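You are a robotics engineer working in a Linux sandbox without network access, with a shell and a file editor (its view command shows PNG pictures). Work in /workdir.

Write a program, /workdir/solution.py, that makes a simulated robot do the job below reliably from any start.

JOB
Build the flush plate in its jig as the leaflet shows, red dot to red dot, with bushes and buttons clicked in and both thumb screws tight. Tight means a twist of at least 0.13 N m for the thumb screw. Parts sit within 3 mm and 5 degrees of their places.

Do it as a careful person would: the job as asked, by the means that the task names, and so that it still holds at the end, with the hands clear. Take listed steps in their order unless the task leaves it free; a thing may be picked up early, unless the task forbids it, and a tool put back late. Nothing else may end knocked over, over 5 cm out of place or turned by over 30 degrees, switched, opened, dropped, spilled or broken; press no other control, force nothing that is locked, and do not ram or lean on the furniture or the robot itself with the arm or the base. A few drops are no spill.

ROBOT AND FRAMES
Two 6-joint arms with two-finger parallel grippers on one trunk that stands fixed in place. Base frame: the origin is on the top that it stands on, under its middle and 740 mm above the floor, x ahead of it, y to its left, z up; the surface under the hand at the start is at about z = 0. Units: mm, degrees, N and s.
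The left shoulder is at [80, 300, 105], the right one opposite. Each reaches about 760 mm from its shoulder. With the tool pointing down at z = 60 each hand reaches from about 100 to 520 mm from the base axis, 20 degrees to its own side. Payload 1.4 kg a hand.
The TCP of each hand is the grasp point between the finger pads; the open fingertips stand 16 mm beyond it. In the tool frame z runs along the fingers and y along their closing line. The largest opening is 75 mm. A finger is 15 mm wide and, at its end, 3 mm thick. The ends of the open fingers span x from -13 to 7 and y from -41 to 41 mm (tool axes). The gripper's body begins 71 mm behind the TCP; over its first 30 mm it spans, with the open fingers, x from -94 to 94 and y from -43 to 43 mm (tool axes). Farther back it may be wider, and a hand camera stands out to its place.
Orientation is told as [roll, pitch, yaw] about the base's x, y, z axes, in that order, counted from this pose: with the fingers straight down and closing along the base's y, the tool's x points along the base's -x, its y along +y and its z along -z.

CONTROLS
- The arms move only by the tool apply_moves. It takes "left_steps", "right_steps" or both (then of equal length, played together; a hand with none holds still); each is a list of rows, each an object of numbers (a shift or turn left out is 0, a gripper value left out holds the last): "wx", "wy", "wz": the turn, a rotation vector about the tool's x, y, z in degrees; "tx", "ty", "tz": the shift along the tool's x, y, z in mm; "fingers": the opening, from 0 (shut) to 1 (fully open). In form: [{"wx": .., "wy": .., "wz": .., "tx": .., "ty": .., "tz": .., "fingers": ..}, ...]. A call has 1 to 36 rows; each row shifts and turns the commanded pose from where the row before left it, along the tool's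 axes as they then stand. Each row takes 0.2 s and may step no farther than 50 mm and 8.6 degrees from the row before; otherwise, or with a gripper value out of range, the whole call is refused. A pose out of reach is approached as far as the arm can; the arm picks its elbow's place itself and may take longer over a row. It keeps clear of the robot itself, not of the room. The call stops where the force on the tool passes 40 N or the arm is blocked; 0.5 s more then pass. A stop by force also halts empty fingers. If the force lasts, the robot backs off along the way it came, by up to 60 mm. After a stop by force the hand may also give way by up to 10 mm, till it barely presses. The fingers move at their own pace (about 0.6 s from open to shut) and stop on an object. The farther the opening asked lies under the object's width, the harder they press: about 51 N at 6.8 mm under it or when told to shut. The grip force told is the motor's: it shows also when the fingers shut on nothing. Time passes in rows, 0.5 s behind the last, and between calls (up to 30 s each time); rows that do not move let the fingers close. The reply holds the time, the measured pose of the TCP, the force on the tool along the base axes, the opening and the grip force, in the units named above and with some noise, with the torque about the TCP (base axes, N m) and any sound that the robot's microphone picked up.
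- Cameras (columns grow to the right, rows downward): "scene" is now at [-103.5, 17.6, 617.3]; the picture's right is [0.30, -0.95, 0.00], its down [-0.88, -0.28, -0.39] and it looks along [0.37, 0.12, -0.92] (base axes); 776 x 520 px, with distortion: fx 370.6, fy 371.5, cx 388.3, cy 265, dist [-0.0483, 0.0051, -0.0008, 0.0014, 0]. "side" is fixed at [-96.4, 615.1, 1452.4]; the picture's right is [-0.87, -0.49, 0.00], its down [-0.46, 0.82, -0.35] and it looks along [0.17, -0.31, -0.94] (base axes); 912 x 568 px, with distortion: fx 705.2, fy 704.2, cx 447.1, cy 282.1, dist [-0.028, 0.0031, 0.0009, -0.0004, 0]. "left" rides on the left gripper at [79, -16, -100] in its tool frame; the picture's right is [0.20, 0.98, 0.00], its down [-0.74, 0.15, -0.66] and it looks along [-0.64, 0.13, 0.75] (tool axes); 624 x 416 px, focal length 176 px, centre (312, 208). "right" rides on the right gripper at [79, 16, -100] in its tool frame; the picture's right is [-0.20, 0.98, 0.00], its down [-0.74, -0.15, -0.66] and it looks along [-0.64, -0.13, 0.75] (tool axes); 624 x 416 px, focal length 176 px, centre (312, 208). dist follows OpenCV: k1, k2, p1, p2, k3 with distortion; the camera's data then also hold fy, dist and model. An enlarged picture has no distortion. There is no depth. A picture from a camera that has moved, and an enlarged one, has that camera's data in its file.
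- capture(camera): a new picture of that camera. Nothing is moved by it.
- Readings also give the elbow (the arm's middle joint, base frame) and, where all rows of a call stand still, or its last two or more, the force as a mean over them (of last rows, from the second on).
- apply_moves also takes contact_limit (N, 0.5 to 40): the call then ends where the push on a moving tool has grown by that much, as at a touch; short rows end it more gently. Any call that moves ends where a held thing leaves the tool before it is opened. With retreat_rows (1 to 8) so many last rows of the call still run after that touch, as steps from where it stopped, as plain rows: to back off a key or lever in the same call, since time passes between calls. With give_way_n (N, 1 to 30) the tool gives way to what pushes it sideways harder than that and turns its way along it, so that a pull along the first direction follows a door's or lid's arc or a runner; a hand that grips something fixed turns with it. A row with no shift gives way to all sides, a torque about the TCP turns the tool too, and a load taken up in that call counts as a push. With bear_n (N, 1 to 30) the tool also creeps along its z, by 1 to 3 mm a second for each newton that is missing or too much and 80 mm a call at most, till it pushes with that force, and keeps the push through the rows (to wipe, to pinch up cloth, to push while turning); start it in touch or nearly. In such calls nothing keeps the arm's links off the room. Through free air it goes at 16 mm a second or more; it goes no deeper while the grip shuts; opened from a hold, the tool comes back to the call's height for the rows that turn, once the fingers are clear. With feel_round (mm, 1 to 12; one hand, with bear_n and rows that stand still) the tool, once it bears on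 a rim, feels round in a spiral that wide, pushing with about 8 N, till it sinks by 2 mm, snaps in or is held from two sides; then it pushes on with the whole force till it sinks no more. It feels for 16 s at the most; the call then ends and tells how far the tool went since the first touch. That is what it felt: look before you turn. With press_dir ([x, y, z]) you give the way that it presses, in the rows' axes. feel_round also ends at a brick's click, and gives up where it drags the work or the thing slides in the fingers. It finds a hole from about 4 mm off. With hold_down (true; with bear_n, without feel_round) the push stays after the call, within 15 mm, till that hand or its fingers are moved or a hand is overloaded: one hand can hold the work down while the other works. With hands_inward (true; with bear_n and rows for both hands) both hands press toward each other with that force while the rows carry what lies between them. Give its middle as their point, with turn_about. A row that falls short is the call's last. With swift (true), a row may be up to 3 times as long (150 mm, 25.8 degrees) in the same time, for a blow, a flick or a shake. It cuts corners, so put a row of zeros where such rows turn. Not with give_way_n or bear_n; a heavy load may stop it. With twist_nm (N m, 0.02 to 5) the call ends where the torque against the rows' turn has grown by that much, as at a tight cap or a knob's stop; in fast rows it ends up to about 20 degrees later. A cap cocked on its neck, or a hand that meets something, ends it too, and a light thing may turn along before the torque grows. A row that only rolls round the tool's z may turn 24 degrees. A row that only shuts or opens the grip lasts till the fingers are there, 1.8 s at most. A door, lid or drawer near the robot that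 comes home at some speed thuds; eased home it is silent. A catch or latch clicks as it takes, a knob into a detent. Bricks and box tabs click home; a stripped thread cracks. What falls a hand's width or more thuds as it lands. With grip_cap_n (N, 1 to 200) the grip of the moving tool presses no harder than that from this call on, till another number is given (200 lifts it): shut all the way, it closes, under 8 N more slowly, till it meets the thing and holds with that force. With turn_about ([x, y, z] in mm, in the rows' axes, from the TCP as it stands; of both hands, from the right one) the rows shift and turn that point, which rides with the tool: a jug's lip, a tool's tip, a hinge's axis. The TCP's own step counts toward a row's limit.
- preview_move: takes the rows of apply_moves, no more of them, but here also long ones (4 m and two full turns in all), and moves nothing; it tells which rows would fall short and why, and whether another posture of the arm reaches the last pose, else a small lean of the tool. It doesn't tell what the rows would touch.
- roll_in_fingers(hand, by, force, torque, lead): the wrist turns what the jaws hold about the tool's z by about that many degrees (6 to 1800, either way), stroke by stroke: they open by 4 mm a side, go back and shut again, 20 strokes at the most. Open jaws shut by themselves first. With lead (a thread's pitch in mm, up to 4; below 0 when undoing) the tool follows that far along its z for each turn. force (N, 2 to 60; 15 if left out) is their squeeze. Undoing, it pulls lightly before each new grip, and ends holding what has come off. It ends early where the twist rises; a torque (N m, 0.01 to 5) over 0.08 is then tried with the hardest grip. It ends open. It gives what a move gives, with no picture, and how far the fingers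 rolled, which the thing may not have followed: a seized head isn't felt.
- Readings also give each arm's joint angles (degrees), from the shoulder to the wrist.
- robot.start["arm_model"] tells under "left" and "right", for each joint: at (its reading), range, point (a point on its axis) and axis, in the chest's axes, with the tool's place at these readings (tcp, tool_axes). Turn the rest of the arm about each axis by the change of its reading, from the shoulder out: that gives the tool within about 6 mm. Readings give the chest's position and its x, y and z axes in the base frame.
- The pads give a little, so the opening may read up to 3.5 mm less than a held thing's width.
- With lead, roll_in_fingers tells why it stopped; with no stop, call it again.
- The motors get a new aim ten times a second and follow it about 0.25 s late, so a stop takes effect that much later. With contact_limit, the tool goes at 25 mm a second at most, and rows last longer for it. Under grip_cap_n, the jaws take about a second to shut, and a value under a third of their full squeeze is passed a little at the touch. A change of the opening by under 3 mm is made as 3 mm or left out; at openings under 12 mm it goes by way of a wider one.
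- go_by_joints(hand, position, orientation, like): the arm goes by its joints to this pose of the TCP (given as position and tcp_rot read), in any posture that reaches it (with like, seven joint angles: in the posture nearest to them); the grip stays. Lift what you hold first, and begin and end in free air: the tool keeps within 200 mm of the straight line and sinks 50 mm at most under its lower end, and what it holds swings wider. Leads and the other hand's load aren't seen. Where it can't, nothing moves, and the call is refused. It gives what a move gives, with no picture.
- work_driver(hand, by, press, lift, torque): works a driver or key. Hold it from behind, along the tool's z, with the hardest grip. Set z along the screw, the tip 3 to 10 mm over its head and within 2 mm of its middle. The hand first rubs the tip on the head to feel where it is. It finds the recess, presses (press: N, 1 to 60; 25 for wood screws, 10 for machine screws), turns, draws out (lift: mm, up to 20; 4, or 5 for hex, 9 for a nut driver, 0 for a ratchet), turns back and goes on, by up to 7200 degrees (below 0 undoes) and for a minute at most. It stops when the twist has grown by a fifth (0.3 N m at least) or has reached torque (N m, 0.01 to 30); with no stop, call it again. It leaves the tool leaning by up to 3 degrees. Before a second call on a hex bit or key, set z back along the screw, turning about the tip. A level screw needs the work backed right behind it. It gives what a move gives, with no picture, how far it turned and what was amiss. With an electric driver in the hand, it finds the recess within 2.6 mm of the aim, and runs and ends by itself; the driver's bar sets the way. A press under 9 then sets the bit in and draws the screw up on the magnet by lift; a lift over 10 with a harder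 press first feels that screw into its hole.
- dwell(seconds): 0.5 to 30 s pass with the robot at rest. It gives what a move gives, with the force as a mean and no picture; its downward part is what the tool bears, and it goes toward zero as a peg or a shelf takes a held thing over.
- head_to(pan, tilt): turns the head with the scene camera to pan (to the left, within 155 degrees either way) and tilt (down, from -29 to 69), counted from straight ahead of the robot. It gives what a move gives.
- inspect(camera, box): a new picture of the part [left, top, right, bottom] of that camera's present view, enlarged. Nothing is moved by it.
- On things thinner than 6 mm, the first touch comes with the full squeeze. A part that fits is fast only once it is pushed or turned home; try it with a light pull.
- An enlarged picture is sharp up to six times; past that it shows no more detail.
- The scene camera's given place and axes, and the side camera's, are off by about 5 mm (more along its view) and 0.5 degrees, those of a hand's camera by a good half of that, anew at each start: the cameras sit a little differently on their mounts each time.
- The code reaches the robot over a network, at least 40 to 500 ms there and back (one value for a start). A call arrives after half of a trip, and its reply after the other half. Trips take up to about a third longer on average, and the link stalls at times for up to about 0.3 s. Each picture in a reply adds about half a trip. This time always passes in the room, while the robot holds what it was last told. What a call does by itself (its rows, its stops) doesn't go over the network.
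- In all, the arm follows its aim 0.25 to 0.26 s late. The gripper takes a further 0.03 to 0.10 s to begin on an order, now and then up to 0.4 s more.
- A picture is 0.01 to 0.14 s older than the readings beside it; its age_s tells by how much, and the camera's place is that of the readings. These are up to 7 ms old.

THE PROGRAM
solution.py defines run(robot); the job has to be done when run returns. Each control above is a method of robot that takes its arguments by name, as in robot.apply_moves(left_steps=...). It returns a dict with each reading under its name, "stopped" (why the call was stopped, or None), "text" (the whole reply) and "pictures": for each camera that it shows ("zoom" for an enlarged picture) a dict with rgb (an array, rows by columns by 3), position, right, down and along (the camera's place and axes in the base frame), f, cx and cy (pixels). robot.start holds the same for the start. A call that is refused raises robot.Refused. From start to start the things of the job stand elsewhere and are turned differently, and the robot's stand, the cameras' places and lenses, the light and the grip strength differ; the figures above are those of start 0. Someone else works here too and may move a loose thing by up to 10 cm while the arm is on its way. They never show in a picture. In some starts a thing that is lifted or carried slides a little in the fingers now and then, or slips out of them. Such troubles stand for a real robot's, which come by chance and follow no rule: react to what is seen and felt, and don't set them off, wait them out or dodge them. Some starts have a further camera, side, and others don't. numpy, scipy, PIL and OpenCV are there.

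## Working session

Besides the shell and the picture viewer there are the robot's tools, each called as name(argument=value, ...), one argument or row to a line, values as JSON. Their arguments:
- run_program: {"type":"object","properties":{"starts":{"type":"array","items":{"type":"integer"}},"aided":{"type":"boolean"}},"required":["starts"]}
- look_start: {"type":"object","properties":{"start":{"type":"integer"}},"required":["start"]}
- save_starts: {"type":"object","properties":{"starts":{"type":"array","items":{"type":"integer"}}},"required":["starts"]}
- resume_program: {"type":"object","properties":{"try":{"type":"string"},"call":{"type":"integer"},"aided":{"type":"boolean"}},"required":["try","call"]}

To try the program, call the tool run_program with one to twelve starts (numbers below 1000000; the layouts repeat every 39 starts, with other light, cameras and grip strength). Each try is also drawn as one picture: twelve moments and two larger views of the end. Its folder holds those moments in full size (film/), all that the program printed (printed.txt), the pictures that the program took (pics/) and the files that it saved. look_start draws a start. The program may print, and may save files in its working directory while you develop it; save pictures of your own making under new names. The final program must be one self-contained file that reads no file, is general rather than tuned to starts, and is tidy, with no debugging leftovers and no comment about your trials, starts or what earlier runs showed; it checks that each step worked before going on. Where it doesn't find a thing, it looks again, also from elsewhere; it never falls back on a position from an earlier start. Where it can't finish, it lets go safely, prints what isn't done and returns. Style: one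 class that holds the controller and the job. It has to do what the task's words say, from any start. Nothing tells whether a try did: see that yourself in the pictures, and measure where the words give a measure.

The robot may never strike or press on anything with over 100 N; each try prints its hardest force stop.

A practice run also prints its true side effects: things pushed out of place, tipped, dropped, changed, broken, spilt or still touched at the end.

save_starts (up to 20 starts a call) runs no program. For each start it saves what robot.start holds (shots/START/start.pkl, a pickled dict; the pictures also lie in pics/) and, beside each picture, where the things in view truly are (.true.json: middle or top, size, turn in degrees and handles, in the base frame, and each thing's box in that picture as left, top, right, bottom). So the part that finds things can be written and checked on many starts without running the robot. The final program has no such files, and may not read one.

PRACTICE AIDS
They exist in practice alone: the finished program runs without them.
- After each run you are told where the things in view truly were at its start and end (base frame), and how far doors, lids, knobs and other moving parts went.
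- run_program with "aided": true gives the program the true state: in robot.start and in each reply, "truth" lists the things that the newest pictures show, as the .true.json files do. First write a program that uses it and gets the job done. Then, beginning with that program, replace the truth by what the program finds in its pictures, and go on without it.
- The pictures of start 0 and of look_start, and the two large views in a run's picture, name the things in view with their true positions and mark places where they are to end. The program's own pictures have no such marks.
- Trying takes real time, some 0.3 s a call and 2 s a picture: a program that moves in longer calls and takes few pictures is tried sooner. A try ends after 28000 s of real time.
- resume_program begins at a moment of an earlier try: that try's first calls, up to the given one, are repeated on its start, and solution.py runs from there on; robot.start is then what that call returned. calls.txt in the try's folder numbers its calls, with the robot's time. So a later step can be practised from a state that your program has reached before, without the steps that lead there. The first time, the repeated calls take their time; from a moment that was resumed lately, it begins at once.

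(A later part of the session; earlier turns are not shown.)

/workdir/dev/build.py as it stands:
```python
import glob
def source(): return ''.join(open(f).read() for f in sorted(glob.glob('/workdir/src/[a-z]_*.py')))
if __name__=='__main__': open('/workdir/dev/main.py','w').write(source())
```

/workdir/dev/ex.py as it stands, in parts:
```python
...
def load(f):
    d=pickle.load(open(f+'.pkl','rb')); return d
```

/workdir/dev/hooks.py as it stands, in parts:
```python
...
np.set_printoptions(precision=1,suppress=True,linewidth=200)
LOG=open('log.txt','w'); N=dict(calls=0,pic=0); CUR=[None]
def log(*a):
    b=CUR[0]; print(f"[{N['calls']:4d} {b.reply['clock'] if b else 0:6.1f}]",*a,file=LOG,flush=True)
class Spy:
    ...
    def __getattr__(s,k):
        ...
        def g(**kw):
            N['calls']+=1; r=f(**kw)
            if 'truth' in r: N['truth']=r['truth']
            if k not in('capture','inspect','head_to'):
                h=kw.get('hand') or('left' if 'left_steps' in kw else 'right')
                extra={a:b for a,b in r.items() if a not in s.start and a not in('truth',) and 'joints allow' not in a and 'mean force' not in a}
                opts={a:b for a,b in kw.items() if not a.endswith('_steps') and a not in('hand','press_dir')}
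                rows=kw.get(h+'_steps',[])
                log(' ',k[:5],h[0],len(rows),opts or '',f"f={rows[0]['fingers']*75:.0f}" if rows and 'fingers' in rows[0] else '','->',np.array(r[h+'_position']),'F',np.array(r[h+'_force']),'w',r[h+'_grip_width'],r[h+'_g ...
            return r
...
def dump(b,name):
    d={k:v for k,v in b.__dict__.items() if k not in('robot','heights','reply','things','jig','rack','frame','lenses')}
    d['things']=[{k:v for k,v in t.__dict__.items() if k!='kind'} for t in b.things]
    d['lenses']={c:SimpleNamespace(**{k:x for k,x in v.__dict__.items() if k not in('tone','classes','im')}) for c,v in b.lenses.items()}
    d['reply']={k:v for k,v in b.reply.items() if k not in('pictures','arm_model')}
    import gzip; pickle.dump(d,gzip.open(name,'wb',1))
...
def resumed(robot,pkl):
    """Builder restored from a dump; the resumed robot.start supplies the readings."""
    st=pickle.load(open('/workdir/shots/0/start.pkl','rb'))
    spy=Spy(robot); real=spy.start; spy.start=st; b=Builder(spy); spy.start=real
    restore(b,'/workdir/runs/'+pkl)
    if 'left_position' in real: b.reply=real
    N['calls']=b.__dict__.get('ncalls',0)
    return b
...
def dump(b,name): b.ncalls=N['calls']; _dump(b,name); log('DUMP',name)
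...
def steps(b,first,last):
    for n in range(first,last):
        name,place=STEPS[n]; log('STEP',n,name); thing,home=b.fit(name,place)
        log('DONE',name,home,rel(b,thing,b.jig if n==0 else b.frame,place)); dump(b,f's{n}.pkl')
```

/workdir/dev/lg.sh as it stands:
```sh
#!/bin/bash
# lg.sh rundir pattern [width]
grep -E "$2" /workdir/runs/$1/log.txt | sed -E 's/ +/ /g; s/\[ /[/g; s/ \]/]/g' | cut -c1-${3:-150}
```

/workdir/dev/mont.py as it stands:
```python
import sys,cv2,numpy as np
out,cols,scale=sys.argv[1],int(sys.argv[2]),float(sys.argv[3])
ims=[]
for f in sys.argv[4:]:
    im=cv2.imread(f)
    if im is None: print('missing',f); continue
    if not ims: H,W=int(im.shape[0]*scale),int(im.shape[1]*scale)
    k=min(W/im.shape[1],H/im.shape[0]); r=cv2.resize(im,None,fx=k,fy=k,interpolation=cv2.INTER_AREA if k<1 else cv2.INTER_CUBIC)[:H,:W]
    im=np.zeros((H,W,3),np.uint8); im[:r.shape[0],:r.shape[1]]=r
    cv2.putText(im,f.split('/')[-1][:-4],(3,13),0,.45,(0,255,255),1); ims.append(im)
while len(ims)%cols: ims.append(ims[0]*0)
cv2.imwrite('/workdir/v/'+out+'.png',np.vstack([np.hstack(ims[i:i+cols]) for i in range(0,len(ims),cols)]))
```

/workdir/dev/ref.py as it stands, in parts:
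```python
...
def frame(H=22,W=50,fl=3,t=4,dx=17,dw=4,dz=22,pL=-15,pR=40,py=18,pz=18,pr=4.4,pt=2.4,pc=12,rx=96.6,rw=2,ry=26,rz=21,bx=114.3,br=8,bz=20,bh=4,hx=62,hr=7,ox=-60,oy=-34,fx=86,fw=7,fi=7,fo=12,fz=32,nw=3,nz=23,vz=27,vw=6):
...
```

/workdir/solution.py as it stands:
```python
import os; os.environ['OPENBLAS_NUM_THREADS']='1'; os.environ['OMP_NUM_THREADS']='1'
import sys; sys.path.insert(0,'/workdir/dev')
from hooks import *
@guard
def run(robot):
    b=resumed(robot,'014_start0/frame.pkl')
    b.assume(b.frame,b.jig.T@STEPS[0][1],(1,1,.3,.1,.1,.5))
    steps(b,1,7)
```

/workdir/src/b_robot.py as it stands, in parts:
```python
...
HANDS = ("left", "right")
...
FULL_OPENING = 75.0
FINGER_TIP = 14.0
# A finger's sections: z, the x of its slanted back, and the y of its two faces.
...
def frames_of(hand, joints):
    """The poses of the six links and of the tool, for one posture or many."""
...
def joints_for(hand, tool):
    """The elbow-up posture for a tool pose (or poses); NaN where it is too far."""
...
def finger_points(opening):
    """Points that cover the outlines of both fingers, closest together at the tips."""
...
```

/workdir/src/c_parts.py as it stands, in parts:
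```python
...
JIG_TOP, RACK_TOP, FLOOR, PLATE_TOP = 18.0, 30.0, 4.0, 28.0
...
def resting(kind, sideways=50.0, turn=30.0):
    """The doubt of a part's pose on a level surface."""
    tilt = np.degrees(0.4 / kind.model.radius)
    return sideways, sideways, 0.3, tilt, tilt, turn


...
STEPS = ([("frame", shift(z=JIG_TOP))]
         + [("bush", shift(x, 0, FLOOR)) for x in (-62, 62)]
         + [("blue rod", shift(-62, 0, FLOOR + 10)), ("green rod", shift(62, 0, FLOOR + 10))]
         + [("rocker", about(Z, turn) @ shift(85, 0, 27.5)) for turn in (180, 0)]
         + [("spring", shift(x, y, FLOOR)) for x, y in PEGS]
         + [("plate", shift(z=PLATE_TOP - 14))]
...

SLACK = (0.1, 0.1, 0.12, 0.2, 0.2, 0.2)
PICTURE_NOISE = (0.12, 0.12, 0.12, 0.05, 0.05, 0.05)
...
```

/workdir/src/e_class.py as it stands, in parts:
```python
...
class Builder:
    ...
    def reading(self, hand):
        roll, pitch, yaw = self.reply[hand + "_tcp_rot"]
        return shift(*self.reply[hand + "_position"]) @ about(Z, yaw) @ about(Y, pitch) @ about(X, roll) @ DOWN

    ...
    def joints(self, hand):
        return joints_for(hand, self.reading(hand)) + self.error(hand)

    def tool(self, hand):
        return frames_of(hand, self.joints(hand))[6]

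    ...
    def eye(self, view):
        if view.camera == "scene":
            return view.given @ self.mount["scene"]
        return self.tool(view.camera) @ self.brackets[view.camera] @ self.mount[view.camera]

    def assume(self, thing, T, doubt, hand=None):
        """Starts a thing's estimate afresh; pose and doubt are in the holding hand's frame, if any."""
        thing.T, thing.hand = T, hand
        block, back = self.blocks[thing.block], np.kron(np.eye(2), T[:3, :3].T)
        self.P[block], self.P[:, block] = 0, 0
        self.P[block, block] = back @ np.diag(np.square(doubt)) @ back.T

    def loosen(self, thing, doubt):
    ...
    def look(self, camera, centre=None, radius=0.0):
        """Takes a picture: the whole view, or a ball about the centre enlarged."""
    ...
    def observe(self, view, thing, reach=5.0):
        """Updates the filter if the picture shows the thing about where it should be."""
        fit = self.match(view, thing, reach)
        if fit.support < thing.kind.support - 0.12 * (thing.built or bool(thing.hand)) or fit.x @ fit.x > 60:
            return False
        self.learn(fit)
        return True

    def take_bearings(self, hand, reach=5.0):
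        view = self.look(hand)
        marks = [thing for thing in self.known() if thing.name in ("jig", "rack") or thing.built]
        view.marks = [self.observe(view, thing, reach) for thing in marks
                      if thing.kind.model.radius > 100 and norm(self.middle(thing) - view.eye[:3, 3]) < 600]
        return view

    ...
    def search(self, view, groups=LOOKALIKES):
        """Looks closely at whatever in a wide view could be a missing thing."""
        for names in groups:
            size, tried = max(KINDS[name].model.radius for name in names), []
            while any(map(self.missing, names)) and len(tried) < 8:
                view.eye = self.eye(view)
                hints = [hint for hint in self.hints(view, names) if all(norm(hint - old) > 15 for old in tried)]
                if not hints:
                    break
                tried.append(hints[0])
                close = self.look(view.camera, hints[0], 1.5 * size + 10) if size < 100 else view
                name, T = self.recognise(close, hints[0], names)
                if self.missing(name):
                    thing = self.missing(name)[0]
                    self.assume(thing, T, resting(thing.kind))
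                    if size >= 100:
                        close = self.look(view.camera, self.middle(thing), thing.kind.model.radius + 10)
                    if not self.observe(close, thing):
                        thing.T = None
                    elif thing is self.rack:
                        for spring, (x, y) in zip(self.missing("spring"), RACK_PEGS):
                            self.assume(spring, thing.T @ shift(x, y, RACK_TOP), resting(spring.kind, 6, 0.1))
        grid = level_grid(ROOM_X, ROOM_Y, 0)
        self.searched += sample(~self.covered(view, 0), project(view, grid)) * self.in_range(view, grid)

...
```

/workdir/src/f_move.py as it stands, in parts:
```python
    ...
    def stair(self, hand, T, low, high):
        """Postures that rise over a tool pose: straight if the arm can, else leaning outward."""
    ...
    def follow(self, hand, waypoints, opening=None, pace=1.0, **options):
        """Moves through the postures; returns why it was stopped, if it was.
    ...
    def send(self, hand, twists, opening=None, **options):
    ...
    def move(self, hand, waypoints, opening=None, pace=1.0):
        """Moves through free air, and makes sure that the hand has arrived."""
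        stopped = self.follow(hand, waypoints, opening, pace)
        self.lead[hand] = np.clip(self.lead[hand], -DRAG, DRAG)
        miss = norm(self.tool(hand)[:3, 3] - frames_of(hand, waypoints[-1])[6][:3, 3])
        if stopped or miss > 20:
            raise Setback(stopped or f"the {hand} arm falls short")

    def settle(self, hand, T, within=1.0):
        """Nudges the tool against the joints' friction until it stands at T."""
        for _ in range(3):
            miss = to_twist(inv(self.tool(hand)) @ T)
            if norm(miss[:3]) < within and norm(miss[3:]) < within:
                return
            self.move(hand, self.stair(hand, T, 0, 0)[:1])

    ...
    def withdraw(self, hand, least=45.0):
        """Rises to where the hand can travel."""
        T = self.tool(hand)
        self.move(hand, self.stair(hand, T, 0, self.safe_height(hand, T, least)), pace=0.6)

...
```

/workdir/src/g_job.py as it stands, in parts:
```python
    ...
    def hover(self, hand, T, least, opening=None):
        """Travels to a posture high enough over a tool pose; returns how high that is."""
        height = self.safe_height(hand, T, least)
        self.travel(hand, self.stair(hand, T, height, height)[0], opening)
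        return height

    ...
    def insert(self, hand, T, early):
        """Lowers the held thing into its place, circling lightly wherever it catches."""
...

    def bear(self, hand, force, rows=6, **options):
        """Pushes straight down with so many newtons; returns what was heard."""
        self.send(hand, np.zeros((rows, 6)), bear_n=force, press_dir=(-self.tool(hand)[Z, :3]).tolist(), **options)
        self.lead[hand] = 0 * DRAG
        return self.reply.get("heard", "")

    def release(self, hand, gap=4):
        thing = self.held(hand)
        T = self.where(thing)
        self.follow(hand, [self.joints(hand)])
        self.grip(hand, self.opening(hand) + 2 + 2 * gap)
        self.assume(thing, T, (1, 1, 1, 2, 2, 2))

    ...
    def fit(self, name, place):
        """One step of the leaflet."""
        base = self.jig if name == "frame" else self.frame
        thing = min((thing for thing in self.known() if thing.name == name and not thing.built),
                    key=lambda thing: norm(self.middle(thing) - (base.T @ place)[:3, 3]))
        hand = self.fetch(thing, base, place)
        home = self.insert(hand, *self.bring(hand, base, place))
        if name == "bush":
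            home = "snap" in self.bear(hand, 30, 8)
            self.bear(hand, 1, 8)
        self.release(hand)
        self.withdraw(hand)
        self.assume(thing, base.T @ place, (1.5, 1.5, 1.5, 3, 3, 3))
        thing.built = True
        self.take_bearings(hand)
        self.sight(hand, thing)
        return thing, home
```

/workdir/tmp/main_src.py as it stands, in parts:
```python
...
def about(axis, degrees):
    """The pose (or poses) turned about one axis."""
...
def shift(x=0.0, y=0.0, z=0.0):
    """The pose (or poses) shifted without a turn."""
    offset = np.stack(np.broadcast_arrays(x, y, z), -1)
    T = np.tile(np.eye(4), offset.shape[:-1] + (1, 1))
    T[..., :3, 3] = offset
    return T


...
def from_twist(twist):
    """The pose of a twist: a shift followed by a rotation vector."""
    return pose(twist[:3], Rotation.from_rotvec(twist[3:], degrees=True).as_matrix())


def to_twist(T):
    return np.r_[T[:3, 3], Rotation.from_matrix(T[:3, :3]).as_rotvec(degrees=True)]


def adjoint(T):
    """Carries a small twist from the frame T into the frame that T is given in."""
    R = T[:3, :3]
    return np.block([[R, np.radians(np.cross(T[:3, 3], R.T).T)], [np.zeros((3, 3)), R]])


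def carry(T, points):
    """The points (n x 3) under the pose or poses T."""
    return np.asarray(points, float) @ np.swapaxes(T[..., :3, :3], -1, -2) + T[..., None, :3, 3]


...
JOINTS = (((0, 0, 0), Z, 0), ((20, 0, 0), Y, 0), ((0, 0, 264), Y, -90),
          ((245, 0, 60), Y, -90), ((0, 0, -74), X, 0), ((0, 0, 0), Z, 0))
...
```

View /workdir/v/a.png

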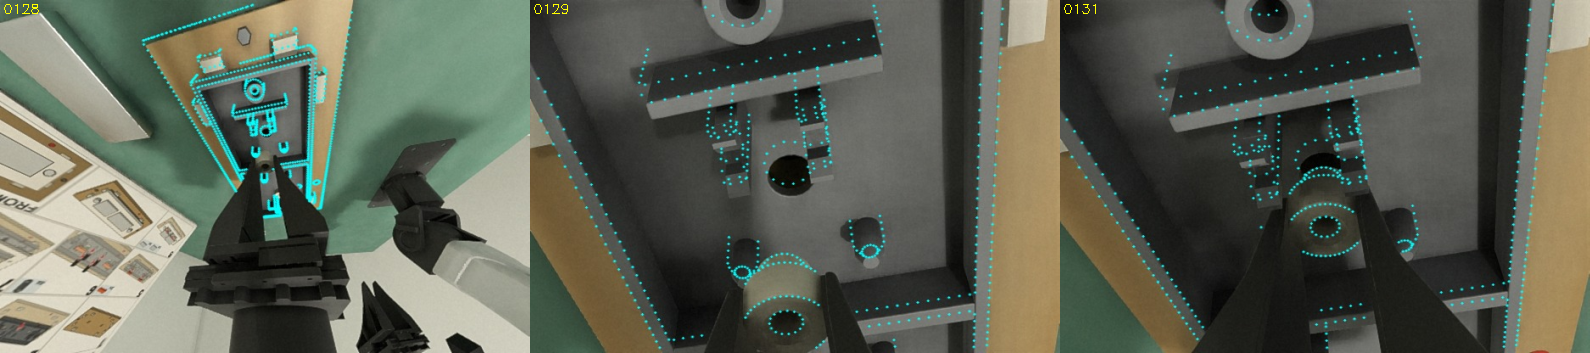

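```bash
cd /workdir; df -h . | tail -1; du -sh runs; cat dev/head.txt - > solution.py <<'EOF'
@guard
def run(robot):
    b=resumed(robot,'014_start0/frame.pkl'); h='left'; rec=[]
    rnd=np.random.default_rng(0)
    for spot,tilt in (((-100,-66),0),((120,-66),35)):
        p=(b.jig.T@shift(*spot,JIG_TOP))[:3,3]; sw=np.degrees(np.arctan2(*(p-BASE[h])[1::-1]))
        T=shift(*p)@about(Z,sw)@about(Y,-tilt)@DOWN@shift(z=-FINGER_TIP)
        high=b.hover(h,T,50,0); b.take_bearings(h); b.move(h,b.stair(h,T,high,8),pace=.5)
        b.observe(b.look(h,p,70),b.jig); b.observe(b.look(h,p,70),b.frame)
        p=(b.jig.T@shift(*spot,JIG_TOP))[:3,3]; T[:3,3]+=p-(T@shift(z=FINGER_TIP))[:3,3]
        b.settle(h,shift(z=8)@T)
        cmd=b.reading(h)
        def step(new):
            nonlocal cmd
            b.send(h,[to_twist(inv(cmd)@new),np.zeros(6),np.zeros(6),np.zeros(6)]); cmd=new
            rec.append(np.r_[joints_for(h,cmd),joints_for(h,b.reading(h)),b.reply['left_mean force'],b.reply['left_moment']])
            log('tip',carry(inv(b.jig.T)@b.tool(h),finger_points(0))[:,2].min()-JIG_TOP,b.reply['left_mean force'],b.reply['left_moment'])
        for k in range(7): step(shift(z=-2)@cmd)
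        for k in range(4): step(shift(z=-5)@cmd)
        c0=cmd
        for k in range(8): step(c0@from_twist(rnd.normal(size=6)*[4,4,4,1,1,1]))
        step(shift(z=20)@c0); step(shift(z=50)@c0)
        b.lead[h]*=0; b.withdraw(h)
    np.save('rec.npy',rec)
EOF
```

```text
/dev/vda        252G  2.6G   79G   4% /
899M	runs
```

resume_program(
  try="014_start0",
  call=87,
)

```text
start 0: the program ran to its end; ended at 155 s after 18 calls; force stops 1, the hardest at 42 N; side effects: none; picture: runs/020_start0/film.png
truly, at the start (base frame, mm): back frame middle [219.0, 504.0, 16.0], turned 118.0 degrees; face plate middle [494.0, 569.0, 7.0], turned 56.0 degrees; blue push rod middle [393.0, -145.0, 5.0], turned 85.0 degrees; rocker middle [54.0, -149.0, 5.0], turned -70.0 degrees; green push rod middle [213.0, -129.0, 21.0], turned 71.0 degrees; rocker middle [574.0, -177.0, 5.0], turned 170.0 degrees; spring middle [289.0, -40.0, 45.0], turned -90.0 degrees; spring middle [289.0, -80.0, 45.0], turned -90.0 degrees; spring middle [289.0, -120.0, 45.0], turned -90.0 degrees; spring middle [289.0, -160.0, 45.0], turned -90.0 degrees; guide bush middle [422.0, 271.0, 9.0], turned -48.0 degrees; thumb screw middle [169.0, -257.0, 11.0], turned 120.0 degrees; large button middle [467.0, 41.0, 8.0], turned -93.0 degrees; guide bush middle [356.0, -215.0, 9.0], turned 65.0 degrees; thumb screw middle [211.0, -327.0, 11.0], turned 93.0 degrees; small button middle [450.0, -74.0, 8.0], turned 94.0 degrees
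truly, at the end (base frame, mm): back frame middle [295.0, 180.0, 34.0], turned -90.0 degrees; face plate middle [494.0, 569.0, 7.0], turned 56.0 degrees; blue push rod middle [393.0, -145.0, 5.0], turned 85.0 degrees; rocker middle [54.0, -149.0, 5.0], turned -70.0 degrees; green push rod middle [213.0, -129.0, 21.0], turned 71.0 degrees; rocker middle [574.0, -177.0, 5.0], turned 170.0 degrees; spring middle [289.0, -40.0, 45.0], turned -90.0 degrees; spring middle [289.0, -80.0, 45.0], turned -90.0 degrees; spring middle [289.0, -120.0, 45.0], turned -90.0 degrees; spring middle [289.0, -160.0, 45.0], turned -90.0 degrees; guide bush middle [422.0, 271.0, 9.0], turned -48.0 degrees; thumb screw middle [169.0, -257.0, 11.0], turned 120.0 degrees; large button middle [467.0, 41.0, 8.0], turned -93.0 degrees; guide bush middle [356.0, -215.0, 9.0], turned 65.0 degrees; thumb screw middle [211.0, -327.0, 11.0], turned 93.0 degrees; small button middle [450.0, -74.0, 8.0], turned 94.0 degrees
Traceback (most recent call last):
  File "/workdir/dev/hooks.py", line 95, in run
    try: f(robot)
         ~^^^^^^^
  File "solution.py", line 22, in run
    for k in range(4): step(shift(z=-5)@cmd)
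                       ~~~~^^^^^^^^^^^^^^^^^
  File "solution.py", line 19, in step
    rec.append(np.r_[joints_for(h,cmd),joints_for(h,b.reading(h)),b.reply['left_mean force'],b.reply['left_moment']])
                                                                  ~~~~~~~^^^^^^^^^^^^^^^^^^^
KeyError: 'left_mean force'

cpu 1 calls 105
```

```bash
cd /workdir; dev/lg.sh $(ls runs | tail -1) 'tip|see' 100 | sed -E 's/(tip -?[0-9]+\.[0-9])[0-9]*/\1/'; cat > dev/p2.py <<'EOF'
import sys,glob; sys.path.insert(0,'/workdir/dev')
from hooks import *
r=np.load(sorted(glob.glob('/workdir/runs/*/rec.npy'))[-1])
tau=[]
for x in r:
    f=frames_of('left',x[6:12]); p=f[6][:3,3]
    tau.append([f[j][:3,JOINTS[j][1]]@(np.cross(p-f[j][:3,3],x[12:15])/1000+x[15:18]) for j in range(6)])
tau=np.array(tau); lead=r[:,:6]-r[:,6:12]; n=len(r)//2
for j in range(6):
    A=np.c_[np.radians(lead[:,j]),np.arange(len(r))<n,np.arange(len(r))>=n]; c=np.linalg.lstsq(A,-tau[:,j],rcond=None)[0]
    print(j,c.round(2).tolist(),(A@c+tau[:,j]).std().round(3),np.ptp(lead[:,j]).round(1))
EOF
cd tmp; python ../dev/p2.py
```

```text
[89 134.6] see l jig OK sup 0.92 seen 0.51 chi 3.0 d [-0.3 -2. -0.5 -0.3 -0. 0.2] [296.7 177.9 0.5] 
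[89 134.6] see l rack OK sup 0.81 seen 0.92 chi 5.4 d [0.1 0.2 -0.2 -0.4 -0. 0.1] [265.7 -142. 0.9] 
[89 134.6] see l frame OK sup 0.81 seen 0.70 chi 12.3 d [-0.5 -0.3 -1.3 -1.7 -0. -0.1] [296.9 177.7 
[91 136.7] see l jig OK sup 0.92 seen 0.69 chi 3.8 d [0.3 -1.3 -0.4 -0. -0.1 -0.1] [296.8 177.8 0.5]
[92 136.7] see l frame OK sup 0.84 seen 0.39 chi 4.5 d [-0.3 -0.3 -0.7 -0.4 0.1 -0.] [296.8 177.7 18
[96 141.4] tip 11.2 [-1.41, 0.5, 16.02] [-0.1, -0.16, -0.03]
[97 143.0] tip 11.1 [-0.25, 0.01, 18.02] [-0.11, -0.15, -0.03]
[98 144.5] tip 10.9 [-0.35, -0.15, 20.4] [-0.08, -0.2, -0.01]
[99 146.0] tip 10.8 [0.08, -0.16, 22.22] [-0.12, -0.15, -0.01]
[100 147.5] tip 10.3 [-0.28, 0.31, 24.14] [-0.07, -0.17, -0.01]
[101 148.9] tip 9.7 [-0.15, 0.24, 25.78] [-0.08, -0.2, -0.05]
[102 150.4] tip 8.3 [0.94, -0.15, 26.56] [-0.1, -0.21, -0.05]
[103 151.9] tip 7.8 [0.86, -0.53, 31.14] [-0.16, -0.24, -0.05]
[104 153.4] tip 7.5 [0.62, -0.27, 36.78] [-0.1, -0.29, -0.04]Traceback (most recent call last):
  File "/workdir/tmp/../dev/p2.py", line 7, in <module>
    tau.append([f[j][:3,JOINTS[j][1]]@(np.cross(p-f[j][:3,3],x[12:15])/1000+x[15:18]) for j in range(6)])
                                       ~~~~~~~~~~~~~~~~~~~~~~~~~~~~~~~~~~~~^~~~~~~~~
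ValueError: operands could not be broadcast together with shapes (3,) (0,) 
```

```bash
cd /workdir; sed -i 's/((-100,-66),0),((120,-66),35)/((-30,-69),0),((65,-69),35)/; s/for k in range(4): step(shift(z=-5)@cmd)/for k in range(3): step(shift(z=-5)@cmd)/' solution.py
```

```text
(no output)
```

resume_program(
  try="014_start0",
  call=87,
)

```text
start 0: the program ran to its end; ended at 195 s after 48 calls; force stops 1, the hardest at 42 N; side effects: none; picture: runs/021_start0/film.png
truly, at the start (base frame, mm): back frame middle [219.0, 504.0, 16.0], turned 118.0 degrees; face plate middle [494.0, 569.0, 7.0], turned 56.0 degrees; blue push rod middle [393.0, -145.0, 5.0], turned 85.0 degrees; rocker middle [54.0, -149.0, 5.0], turned -70.0 degrees; green push rod middle [213.0, -129.0, 21.0], turned 71.0 degrees; rocker middle [574.0, -177.0, 5.0], turned 170.0 degrees; spring middle [289.0, -40.0, 45.0], turned -90.0 degrees; spring middle [289.0, -80.0, 45.0], turned -90.0 degrees; spring middle [289.0, -120.0, 45.0], turned -90.0 degrees; spring middle [289.0, -160.0, 45.0], turned -90.0 degrees; guide bush middle [422.0, 271.0, 9.0], turned -48.0 degrees; thumb screw middle [169.0, -257.0, 11.0], turned 120.0 degrees; large button middle [467.0, 41.0, 8.0], turned -93.0 degrees; guide bush middle [356.0, -215.0, 9.0], turned 65.0 degrees; thumb screw middle [211.0, -327.0, 11.0], turned 93.0 degrees; small button middle [450.0, -74.0, 8.0], turned 94.0 degrees
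truly, at the end (base frame, mm): back frame middle [295.0, 180.0, 34.0], turned -90.0 degrees; face plate middle [494.0, 569.0, 7.0], turned 56.0 degrees; blue push rod middle [393.0, -145.0, 5.0], turned 85.0 degrees; rocker middle [54.0, -149.0, 5.0], turned -70.0 degrees; green push rod middle [213.0, -129.0, 21.0], turned 71.0 degrees; rocker middle [574.0, -177.0, 5.0], turned 170.0 degrees; spring middle [289.0, -40.0, 45.0], turned -90.0 degrees; spring middle [289.0, -80.0, 45.0], turned -90.0 degrees; spring middle [289.0, -120.0, 45.0], turned -90.0 degrees; spring middle [289.0, -160.0, 45.0], turned -90.0 degrees; guide bush middle [422.0, 271.0, 9.0], turned -48.0 degrees; thumb screw middle [169.0, -257.0, 11.0], turned 120.0 degrees; large button middle [467.0, 41.0, 8.0], turned -93.0 degrees; guide bush middle [356.0, -215.0, 9.0], turned 65.0 degrees; thumb screw middle [211.0, -327.0, 11.0], turned 93.0 degrees; small button middle [450.0, -74.0, 8.0], turned 94.0 degrees
Traceback (most recent call last):
  File "/workdir/dev/hooks.py", line 95, in run
    try: f(robot)
         ~^^^^^^^
  File "solution.py", line 24, in run
    for k in range(8): step(c0@from_twist(rnd.normal(size=6)*[4,4,4,1,1,1]))
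                       ~~~~^^^^^^^^^^^^^^^^^^^^^^^^^^^^^^^^^^^^^^^^^^^^^^^^^
  File "solution.py", line 19, in step
    rec.append(np.r_[joints_for(h,cmd),joints_for(h,b.reading(h)),b.reply['left_mean force'],b.reply['left_moment']])
                                                                  ~~~~~~~^^^^^^^^^^^^^^^^^^^
KeyError: 'left_mean force'

cpu 2 calls 135
```

```bash
cd /workdir; dev/lg.sh $(ls runs | tail -1) 'tip' 100 | sed -E 's/(tip -?[0-9]+\.[0-9])[0-9]*/\1/' | cut -d' ' -f4-7 | paste - - - ; cd tmp; python ../dev/p2.py
```

```text
7.7 [1.06, -0.61, 0.74]	7.4 [1.21, -0.44, 2.62]	7.3 [0.79, -0.55, 4.78]
7.2 [1.45, -0.28, 5.62]	7.2 [1.57, -0.83, 7.51]	6.9 [0.76, -0.58, 8.67]
6.7 [0.68, -0.56, 10.81]	6.3 [0.63, -0.56, 15.91]	6.0 [0.12, -0.67, 19.5]
6.0 [-0.35, -1.04, 24.07]	5.3 [-0.76, 0.0, 25.44]	5.1 [0.05, -1.22, 20.46]
5.7 [-3.52, 2.54, 17.79]	4.3 [-1.31, -1.52, 22.26]	2.1 [0.02, -0.09, 18.37]
2.6 [-3.15, 0.93, 19.6]	2.0 [-1.98, -0.11, 23.77]	2.3 [-3.15, 0.47, 20.48]
3.2 [-2.32, 0.91, 1.25]	28.7 [-0.6, 0.58, -1.71]	5.4 [0.48, 0.65, 1.4]
2.9 [1.07, -0.45, 1.88]	1.4 [0.1, 0.02, 1.82]	0.5 [-0.63, 1.38, 4.15]
0.4 [-1.85, 2.37, 7.02]	0.3 [-2.27, 3.48, 9.64]	0.2 [-3.79, 3.69, 11.93]
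-0.2 [-4.25, 5.69, 16.31]	-2.3 [-7.64, 8.89, 21.0]	-2.5 [-10.47, 12.43, 28.5]
-2.8 [-13.42, 11.31, 31.13]		Traceback (most recent call last):
  File "/workdir/tmp/../dev/p2.py", line 7, in <module>
    tau.append([f[j][:3,JOINTS[j][1]]@(np.cross(p-f[j][:3,3],x[12:15])/1000+x[15:18]) for j in range(6)])
                                       ~~~~~~~~~~~~~~~~~~~~~~~~~~~~~~~~~~~~^~~~~~~~~
ValueError: operands could not be broadcast together with shapes (3,) (0,) 
```

```bash
cd /workdir; rm -rf runs/00[1-9]_* runs/01[0-2]_*/film runs/02[01]_* runs/01[5-7]_*; python - <<'EOF'
def sub(f,a,b,n=1):
    s=open(f).read(); assert s.count(a)>=1,(f,a); open(f,'w').write(s.replace(a,b) if n==0 else s.replace(a,b,n))
c='src/c_parts.py'; e='src/e_class.py'; g='src/g_job.py'
sub(c,'SLACK = (0.1, 0.1, 0.12, 0.2, 0.2, 0.2)','SLACK = (0.3, 0.3, 0.35, 0.5, 0.5, 0.5)')
sub('src/b_robot.py','FINGER_TIP = 14.0','FINGER_TIP = 14.3')
sub(e,'''    def assume(self, thing, T, doubt, hand=None):
        """Starts a thing's estimate afresh; pose and doubt are in the holding hand's frame, if any."""
        thing.T, thing.hand = T, hand
        block, back = self.blocks[thing.block], np.kron(np.eye(2), T[:3, :3].T)
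        self.P[block], self.P[:, block] = 0, 0
        self.P[block, block] = back @ np.diag(np.square(doubt)) @ back.T
''','''    def assume(self, thing, T, doubt, hand=None, base=None):
        """Starts a thing's estimate afresh, in the frame of the hand that holds it or the base that bears it."""
        thing.T, thing.hand = base.T @ T if base else T, hand
        block, back = self.blocks[thing.block], np.kron(np.eye(2), T[:3, :3].T)
        tie = np.zeros((6, len(self.P)))
        if base:
            tie[:, self.blocks[base.block]] = adjoint(inv(T))
        self.P[block] = tie @ self.P
        self.P[:, block] = self.P @ tie.T
        self.P[block, block] += back @ np.diag(np.square(doubt)) @ back.T
''')
sub(e,"self.assume(spring, thing.T @ shift(x, y, RACK_TOP), resting(spring.kind, 6, 0.1))","self.assume(spring, shift(x, y, RACK_TOP), resting(spring.kind, 1, 0.1), base=thing)")
s=open(g).read()
a=s.index('    def bear('); b=s.index('    def release(')
s=s[:a]+'''    def press(self, hand, T):
        """Aims ever deeper under a tool pose until something clicks, then eases off; returns whether it did."""
        depth, force, clicked = 4.0, 8.0, False
        while depth < 100 and force < 30 and not clicked:
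            depth *= 1 + 7 / max(force, 7)
            stopped = self.follow(hand, self.stair(hand, T, -depth, -depth)[:1], pace=3)
            force, clicked = np.inf if stopped else self.reply[hand + "_force"][Z], "snap" in self.reply.get("heard", "")
        self.follow(hand, [self.joints(hand)])
        return clicked

'''+s[b:]
s=s.replace('''            home = "snap" in self.bear(hand, 30, 8)
            self.bear(hand, 1, 8)
''','''            home = home and self.press(hand, self.tool(hand))
''').replace("self.assume(thing, base.T @ place, (1.5, 1.5, 1.5, 3, 3, 3))","self.assume(thing, place, (1.5, 1.5, 1.5, 3, 3, 3), base=base)")
open(g,'w').write(s)
h='dev/hooks.py'
sub(h,"            if 'truth' in r: N['truth']=r['truth']\n","""            if 'truth' in r: N['truth']=r['truth']
            pickle.dump((k,kw,{a:({c:{x:y for x,y in p.items() if x!='rgb'} for c,p in v.items()} if a=='pictures' else v) for a,v in r.items() if a not in('text','arm_model')}),REC); REC.flush()
""")
sub(h,"LOG=open('log.txt','w');","LOG=open('log.txt','w'); REC=open('rec.pkl','wb');")
EOF
cat dev/head.txt - > solution.py <<'EOF'
@guard
def run(robot):
    b=resumed(robot,'014_start0/frame.pkl')
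    b.assume(b.frame,STEPS[0][1],(1,1,.3,.1,.1,.5),base=b.jig)
    for h in HANDS: b.P[b.blocks['slack',h],b.blocks['slack',h]]+=np.diag(np.square(SLACK))
    steps(b,1,11)
EOF
```

```text
(no output)
```

resume_program(
  try="014_start0",
  call=87,
)

```text
start 0: the program ran to its end; ended at 210 s after 74 calls; force stops 0; side effects: fp rod0 is still touched; picture: runs/022_start0/film.png
truly, at the start (base frame, mm): back frame middle [219.0, 504.0, 16.0], turned 118.0 degrees; face plate middle [494.0, 569.0, 7.0], turned 56.0 degrees; blue push rod middle [393.0, -145.0, 5.0], turned 85.0 degrees; rocker middle [54.0, -149.0, 5.0], turned -70.0 degrees; green push rod middle [213.0, -129.0, 21.0], turned 71.0 degrees; rocker middle [574.0, -177.0, 5.0], turned 170.0 degrees; spring middle [289.0, -40.0, 45.0], turned -90.0 degrees; spring middle [289.0, -80.0, 45.0], turned -90.0 degrees; spring middle [289.0, -120.0, 45.0], turned -90.0 degrees; spring middle [289.0, -160.0, 45.0], turned -90.0 degrees; guide bush middle [422.0, 271.0, 9.0], turned -48.0 degrees; thumb screw middle [169.0, -257.0, 11.0], turned 120.0 degrees; large button middle [467.0, 41.0, 8.0], turned -93.0 degrees; guide bush middle [356.0, -215.0, 9.0], turned 65.0 degrees; thumb screw middle [211.0, -327.0, 11.0], turned 93.0 degrees; small button middle [450.0, -74.0, 8.0], turned 94.0 degrees
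truly, at the end (base frame, mm): back frame middle [294.0, 180.0, 34.0], turned -90.0 degrees; face plate middle [494.0, 569.0, 7.0], turned 56.0 degrees; blue push rod middle [391.0, -146.0, 20.0], turned 83.0 degrees; rocker middle [54.0, -149.0, 5.0], turned -70.0 degrees; green push rod middle [213.0, -129.0, 21.0], turned 71.0 degrees; rocker middle [574.0, -177.0, 5.0], turned 170.0 degrees; spring middle [289.0, -40.0, 45.0], turned -90.0 degrees; spring middle [289.0, -80.0, 45.0], turned -90.0 degrees; spring middle [289.0, -120.0, 45.0], turned -90.0 degrees; spring middle [289.0, -160.0, 45.0], turned -90.0 degrees; guide bush middle [294.0, 242.0, 23.0], turned -36.0 degrees; thumb screw middle [169.0, -257.0, 11.0], turned 120.0 degrees; large button middle [467.0, 41.0, 8.0], turned -93.0 degrees; guide bush middle [294.0, 118.0, 24.0], turned 78.0 degrees; thumb screw middle [211.0, -327.0, 11.0], turned 93.0 degrees; small button middle [450.0, -74.0, 8.0], turned 94.0 degrees
workdir/dev/hooks.py", line 105, in steps
    name,place=STEPS[n]; log('STEP',n,name); thing,home=b.fit(name,place)
                                                        ~~~~~^^^^^^^^^^^^
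  File "/workdir/runs/022_start0/main_src.py", line 1441, in fit
    hand = self.fetch(thing, base, place)
  File "/workdir/runs/022_start0/main_src.py", line 1426, in fetch
    self.insert(plan.hand, *self.bring(plan.hand, None, plan.stop))
                            ~~~~~~~~~~^^^^^^^^^^^^^^^^^^^^^^^^^^^^
  File "/workdir/runs/022_start0/main_src.py", line 1351, in bring
    raise Setback(f"the {thing.name} cannot be put there as it is held")
main.Setback: the blue rod cannot be put there as it is held

cpu 4 calls 161
```

```bash
cd /workdir; dev/lg.sh $(ls runs | tail -1) 'STEP|DONE|PLAN|INSERT|NO sup 0.[1-9]|heard|Set|f=0' 170
```

```text
[87 131.0] STEP 1 bush
[87 131.0] PLAN bush [426. 270.7 7.9] tilt 0.6 yaw -1.8 left cost 1.1 rise 6 w 18 q [-11.7 25.1 97.2 57.5 0.6 -80.1] tilt 1 0.1s
[89 133.1] see l rack NO sup 0.21 seen 0.15 chi 9.2 d [0.1 2. -1.1 -0. 0.1 0.2] [265.8 -141.9 0.9] tilt 0.2 yaw -90.2
[97 140.0] apply l 1 {'grip_cap_n': 60} f=0 -> [424.2 267.3 25.] F [-1. -0.7 -0.1] w 16.6 51.1 
[106 148.7] INSERT from [-0.4 -0.2 -8.8 0.1 0.3 0.2] early 0.0
[107 150.2] INSERTED True [-0.7 -0.1 0.7]
[110 151.9] apply l 1 -> [298.5 239.2 38.8] F [-0.1 -0.8 18.5] w 16.6 51.3 {'heard': 'snap'}
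[116 157.2] DONE bush True [0.2 0. -0.2] tilt 0.6 yaw 2.3
[116 157.2] STEP 2 bush
[116 157.2] PLAN bush [358.2 -217.2 7.8] tilt 0.6 yaw -2.3 right cost 1.5 rise 6 w 18 q [18.4 13.2 112.4 49.8 6.6 54.] tilt 8 0.1s
[127 173.8] apply r 1 {'grip_cap_n': 60} f=0 -> [355.3 -209.5 26.9] F [0.1 1.2 -0.5] w 16.6 51.2 
[138 185.9] INSERT from [-3.7 -3. 2. 0.2 -0.2 0.] early 0.0
[138 185.9] INSERTED True [3. 4.1 -1.3]
[152 197.3] DONE bush False [-0.4 -0.1 0.5] tilt 0.6 yaw 0.9
[152 197.3] STEP 3 blue rod
[152 197.3] PLAN blue rod [402.8 -149.7 6.9] tilt 80.9 yaw -7.3 right cost 6.2 rise 6 w 14 q [20.3 33.5 85.2 59.5 -0.2 -27.5] tilt 2 via [374.2 -242.8 7.] tilt 80.0 yaw 6
[159 206.7] apply r 1 {'grip_cap_n': 30} f=0 -> [405.7 -141.6 17.8] F [2.1 1.6 1.2] w 13.0 30.0 {'stops so far': 1}
 raise Setback(f"the {thing.name} cannot be put there as it is held")
main.Setback: the blue rod cannot be put there as it is held
```

```bash
cd /workdir; dev/lg.sh $(ls runs | tail -1) '^\[ 1(29|3|4|5|6)' 170;  python dev/mont.py a 3 0.85 $(ls runs/022_start0/o/*.jpg | awk -F/ '$4>="0131"' | head -9)
```

```text
[129 176.1] see r bush held OK sup 0.60 seen 0.67 chi 2.9 d [0.3 0.5 -0.2 -2.1 0.5 -0.6] [358.4 -217.9 24.4] tilt 1.4 yaw -3.8
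[130 176.1] apply r 11 -> [294.4 133.7 101.3] F [2.2 4.6 0.4] w 16.6 50.3 
[131 179.4] see r jig OK sup 0.94 seen 0.53 chi 4.1 d [-4.5 2.5 -1.3 0.2 0.7 -0.] [296.8 177.3 0.4] tilt 0.0 yaw -90.2
[131 179.4] see r rack NO sup 0.00 seen 0.00 chi 0.0 d [0. 0. 0. 0. 0. 0.] [265.3 -142.5 0.8] tilt 0.2 yaw -90.3
[131 179.4] see r frame OK sup 0.79 seen 0.70 chi 0.7 d [-0.1 -0.2 -0.2 0. -0. 0.] [296.6 177.6 18.1] tilt 0.1 yaw -90.3
[132 179.4] see r frame OK sup 0.75 seen 0.93 chi 0.4 d [-0.3 0.1 0.1 0.1 0.1 0.1] [296.6 177.5 18.1] tilt 0.0 yaw -90.4
[132 179.4] see r bush held OK sup 0.57 seen 0.66 chi 0.8 d [0. -0. -0.2 -0.4 0. -0.1] [303.4 117.2 75.] tilt 1.4 yaw 14.5
[133 179.4] apply r 5 -> [282.2 124.6 72.9] F [0. -2.6 2.9] w 16.6 51.3 
[134 181.9] see r frame OK sup 0.74 seen 0.80 chi 4.4 d [-1.6 -0.4 -2.5 -0. 0.2 0.1] [296.6 177.3 18.1] tilt 0.0 yaw -90.4
[134 181.9] see r bush held OK sup 0.72 seen 0.63 chi 1.8 d [0. 0. 0.2 0. -0. 0.1] [292. 108.1 49.4] tilt 0.9 yaw 14.6
[135 181.9] apply r 1 -> [283.9 124.2 71.9] F [2.4 4.7 11.6] w 16.6 50.8 
[136 183.1] apply r 1 -> [283.5 124.5 71.4] F [1.9 2. 15.4] w 16.6 51.3 
[137 184.1] apply r 1 -> [287.4 137.3 43.5] F [-0.4 -1.4 11.3] w 16.6 50.6 
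[138 185.0] apply r 1 -> [289.4 136.1 44.8] F [0.8 1. 5.9] w 16.5 51.2 
[138 185.9] INSERT from [-3.7 -3. 2. 0.2 -0.2 0.] early 0.0
[138 185.9] INSERTED True [3. 4.1 -1.3]
[139 185.9] apply r 1 -> [287.5 137. 44.] F [2.7 5.2 13.5] w 16.5 51.3 
[140 186.8] apply r 1 -> [289. 135.9 43.8] F [0.5 0.6 11.7] w 16.5 50.6 
[141 187.6] apply r 1 -> [288.6 136.1 43.4] F [-1. -2. 12.2] w 16.5 50.8 
[142 188.5] apply r 1 -> [287.3 136.4 42.7] F [-2.9 -5.9 16.] w 16.5 50.6 
[143 189.5] apply r 1 -> [288.1 136.1 42.1] F [0.3 -0.1 21.1] w 16.5 50.9 
[144 190.4] apply r 1 -> [288.3 135.7 41.4] F [-1.4 -2.6 24.9] w 16.5 50.7 
[145 191.3] apply r 1 -> [288. 135.6 40.3] F [-2.4 -3.9 28.6] w 16.5 50.8 
[146 192.2] apply r 1 -> [287.3 135.2 34.2] F [-4.1 -8. 32.2] w 16.5 50.9 
[147 193.0] apply r 2 -> [287.3 134.3 45.4] F [1.8 2.2 5.5] w 16.5 50.8 stopped in row 1 (right hand): the arm was blocked (hand on something outside); the commanded pose
[148 193.8] apply r 1 -> [287.4 134.6 45.6] F [-0.1 0.9 5.6] w 16.5 51.1 {'stops so far': 1}
[149 194.7] apply r 1 f=26 -> [288.5 136.1 46.1] F [2.2 2.4 4.6] w 26.6 0.0 {'stops so far': 1}
[150 195.8] apply r 4 -> [288.7 135.7 80.2] F [-3.4 -6.6 -3.2] w 26.6 0.0 {'stops so far': 1}
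[151 197.3] see r jig OK sup 0.92 seen 0.50 chi 1.1 d [-0.1 1.7 -0.5 0.1 0.1 -0.2] [296.8 177. 0.4] tilt 0.0 yaw -90.3
[151 197.3] see r rack NO sup 0.00 seen 0.00 chi 0.0 d [0. 0. 0. 0. 0. 0.] [265.1 -142.8 0.8] tilt 0.2 yaw -90.3
[151 197.3] see r frame OK sup 0.79 seen 0.66 chi 3.6 d [0.4 -0.4 -0.3 0. -0. 0.1] [296.6 177.2 18.1] tilt 0.0 yaw -90.4
[152 197.3] see r bush OK sup 0.82 seen 0.81 chi 0.4 d [-0.6 -0.1 0.7 0.4 0.5 0.9] [296.1 115.6 22.6] tilt 0.6 yaw -89.5
[152 197.3] DONE bush False [-0.4 -0.1 0.5] tilt 0.6 yaw 0.9
[152 197.3] DUMP s2.pkl
[152 197.3] STEP 3 blue rod
[152 197.3] PLAN blue rod [402.8 -149.7 6.9] tilt 80.9 yaw -7.3 right cost 6.2 rise 6 w 14 q [20.3 33.5 85.2 59.5 -0.2 -27.5] tilt 2 via [374.2 -242.8 7.] tilt 80.0 yaw 6
[153 197.3] apply r 16 f=75 -> [411.9 -133.3 72.2] F [3.6 1.6 1.5] w 74.5 0.1 {'stops so far': 1}
[154 202.5] see r jig OK sup 0.89 seen 0.96 chi 5.6 d [6.2 -1. -8.1 -0.5 -1.1 -0.1] [296.8 176.9 0.4] tilt 0.0 yaw -90.3
[154 202.5] see r rack OK sup 0.96 seen 1.00 chi 7.8 d [-1.2 -0.2 -1.8 0.2 0.2 0.1] [264.8 -142.9 0.9] tilt 0.2 yaw -90.3
[154 202.5] see r frame NO sup 0.00 seen 0.00 chi 0.0 d [0. 0. 0. 0. 0. 0.] [296.6 177. 18.1] tilt 0.0 yaw -90.4
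[155 202.5] see r blue rod OK sup 0.81 seen 1.01 chi 6.5 d [-0. -2.8 -1.2 0.2 -0.3 -0.8] [402.1 -150.7 6.9] tilt 80.4 yaw -7.4
[156 202.5] apply r 4 f=38 -> [406.8 -140.7 35.6] F [1.1 -0.1 1.8] w 38.5 0.1 {'stops so far': 1}
[157 204.6] see r blue rod OK sup 0.80 seen 1.00 chi 3.0 d [1.7 -2.8 -1.7 0.2 0.4 -0.8] [402. -150.8 6.9] tilt 80.4 yaw -7.4
[158 204.6] apply r 4 {'contact_limit': 12} -> [405.5 -141.4 19.7] F [4.1 1.4 1.1] w 38.5 0.0 {'stops so far': 1}
[159 206.7] apply r 1 {'grip_cap_n': 30} f=0 -> [405.7 -141.6 17.8] F [2.1 1.6 1.2] w 13.0 30.0 {'stops so far': 1}
[160 208.6] apply r 1 -> [403.4 -141.9 31.8] F [4.6 1.2 0.] w 13.0 30.3 {'stops so far': 1}
[161 209.4] see r blue rod held OK sup 0.80 seen 0.72 chi 1.4 d [-0.5 -0. -0.3 0.7 -0.5 0.8] [399.2 -151.8 21.3] tilt 80.0 yaw -8.1
[161 209.4] ng(plan.hand, None, plan.stop))
```

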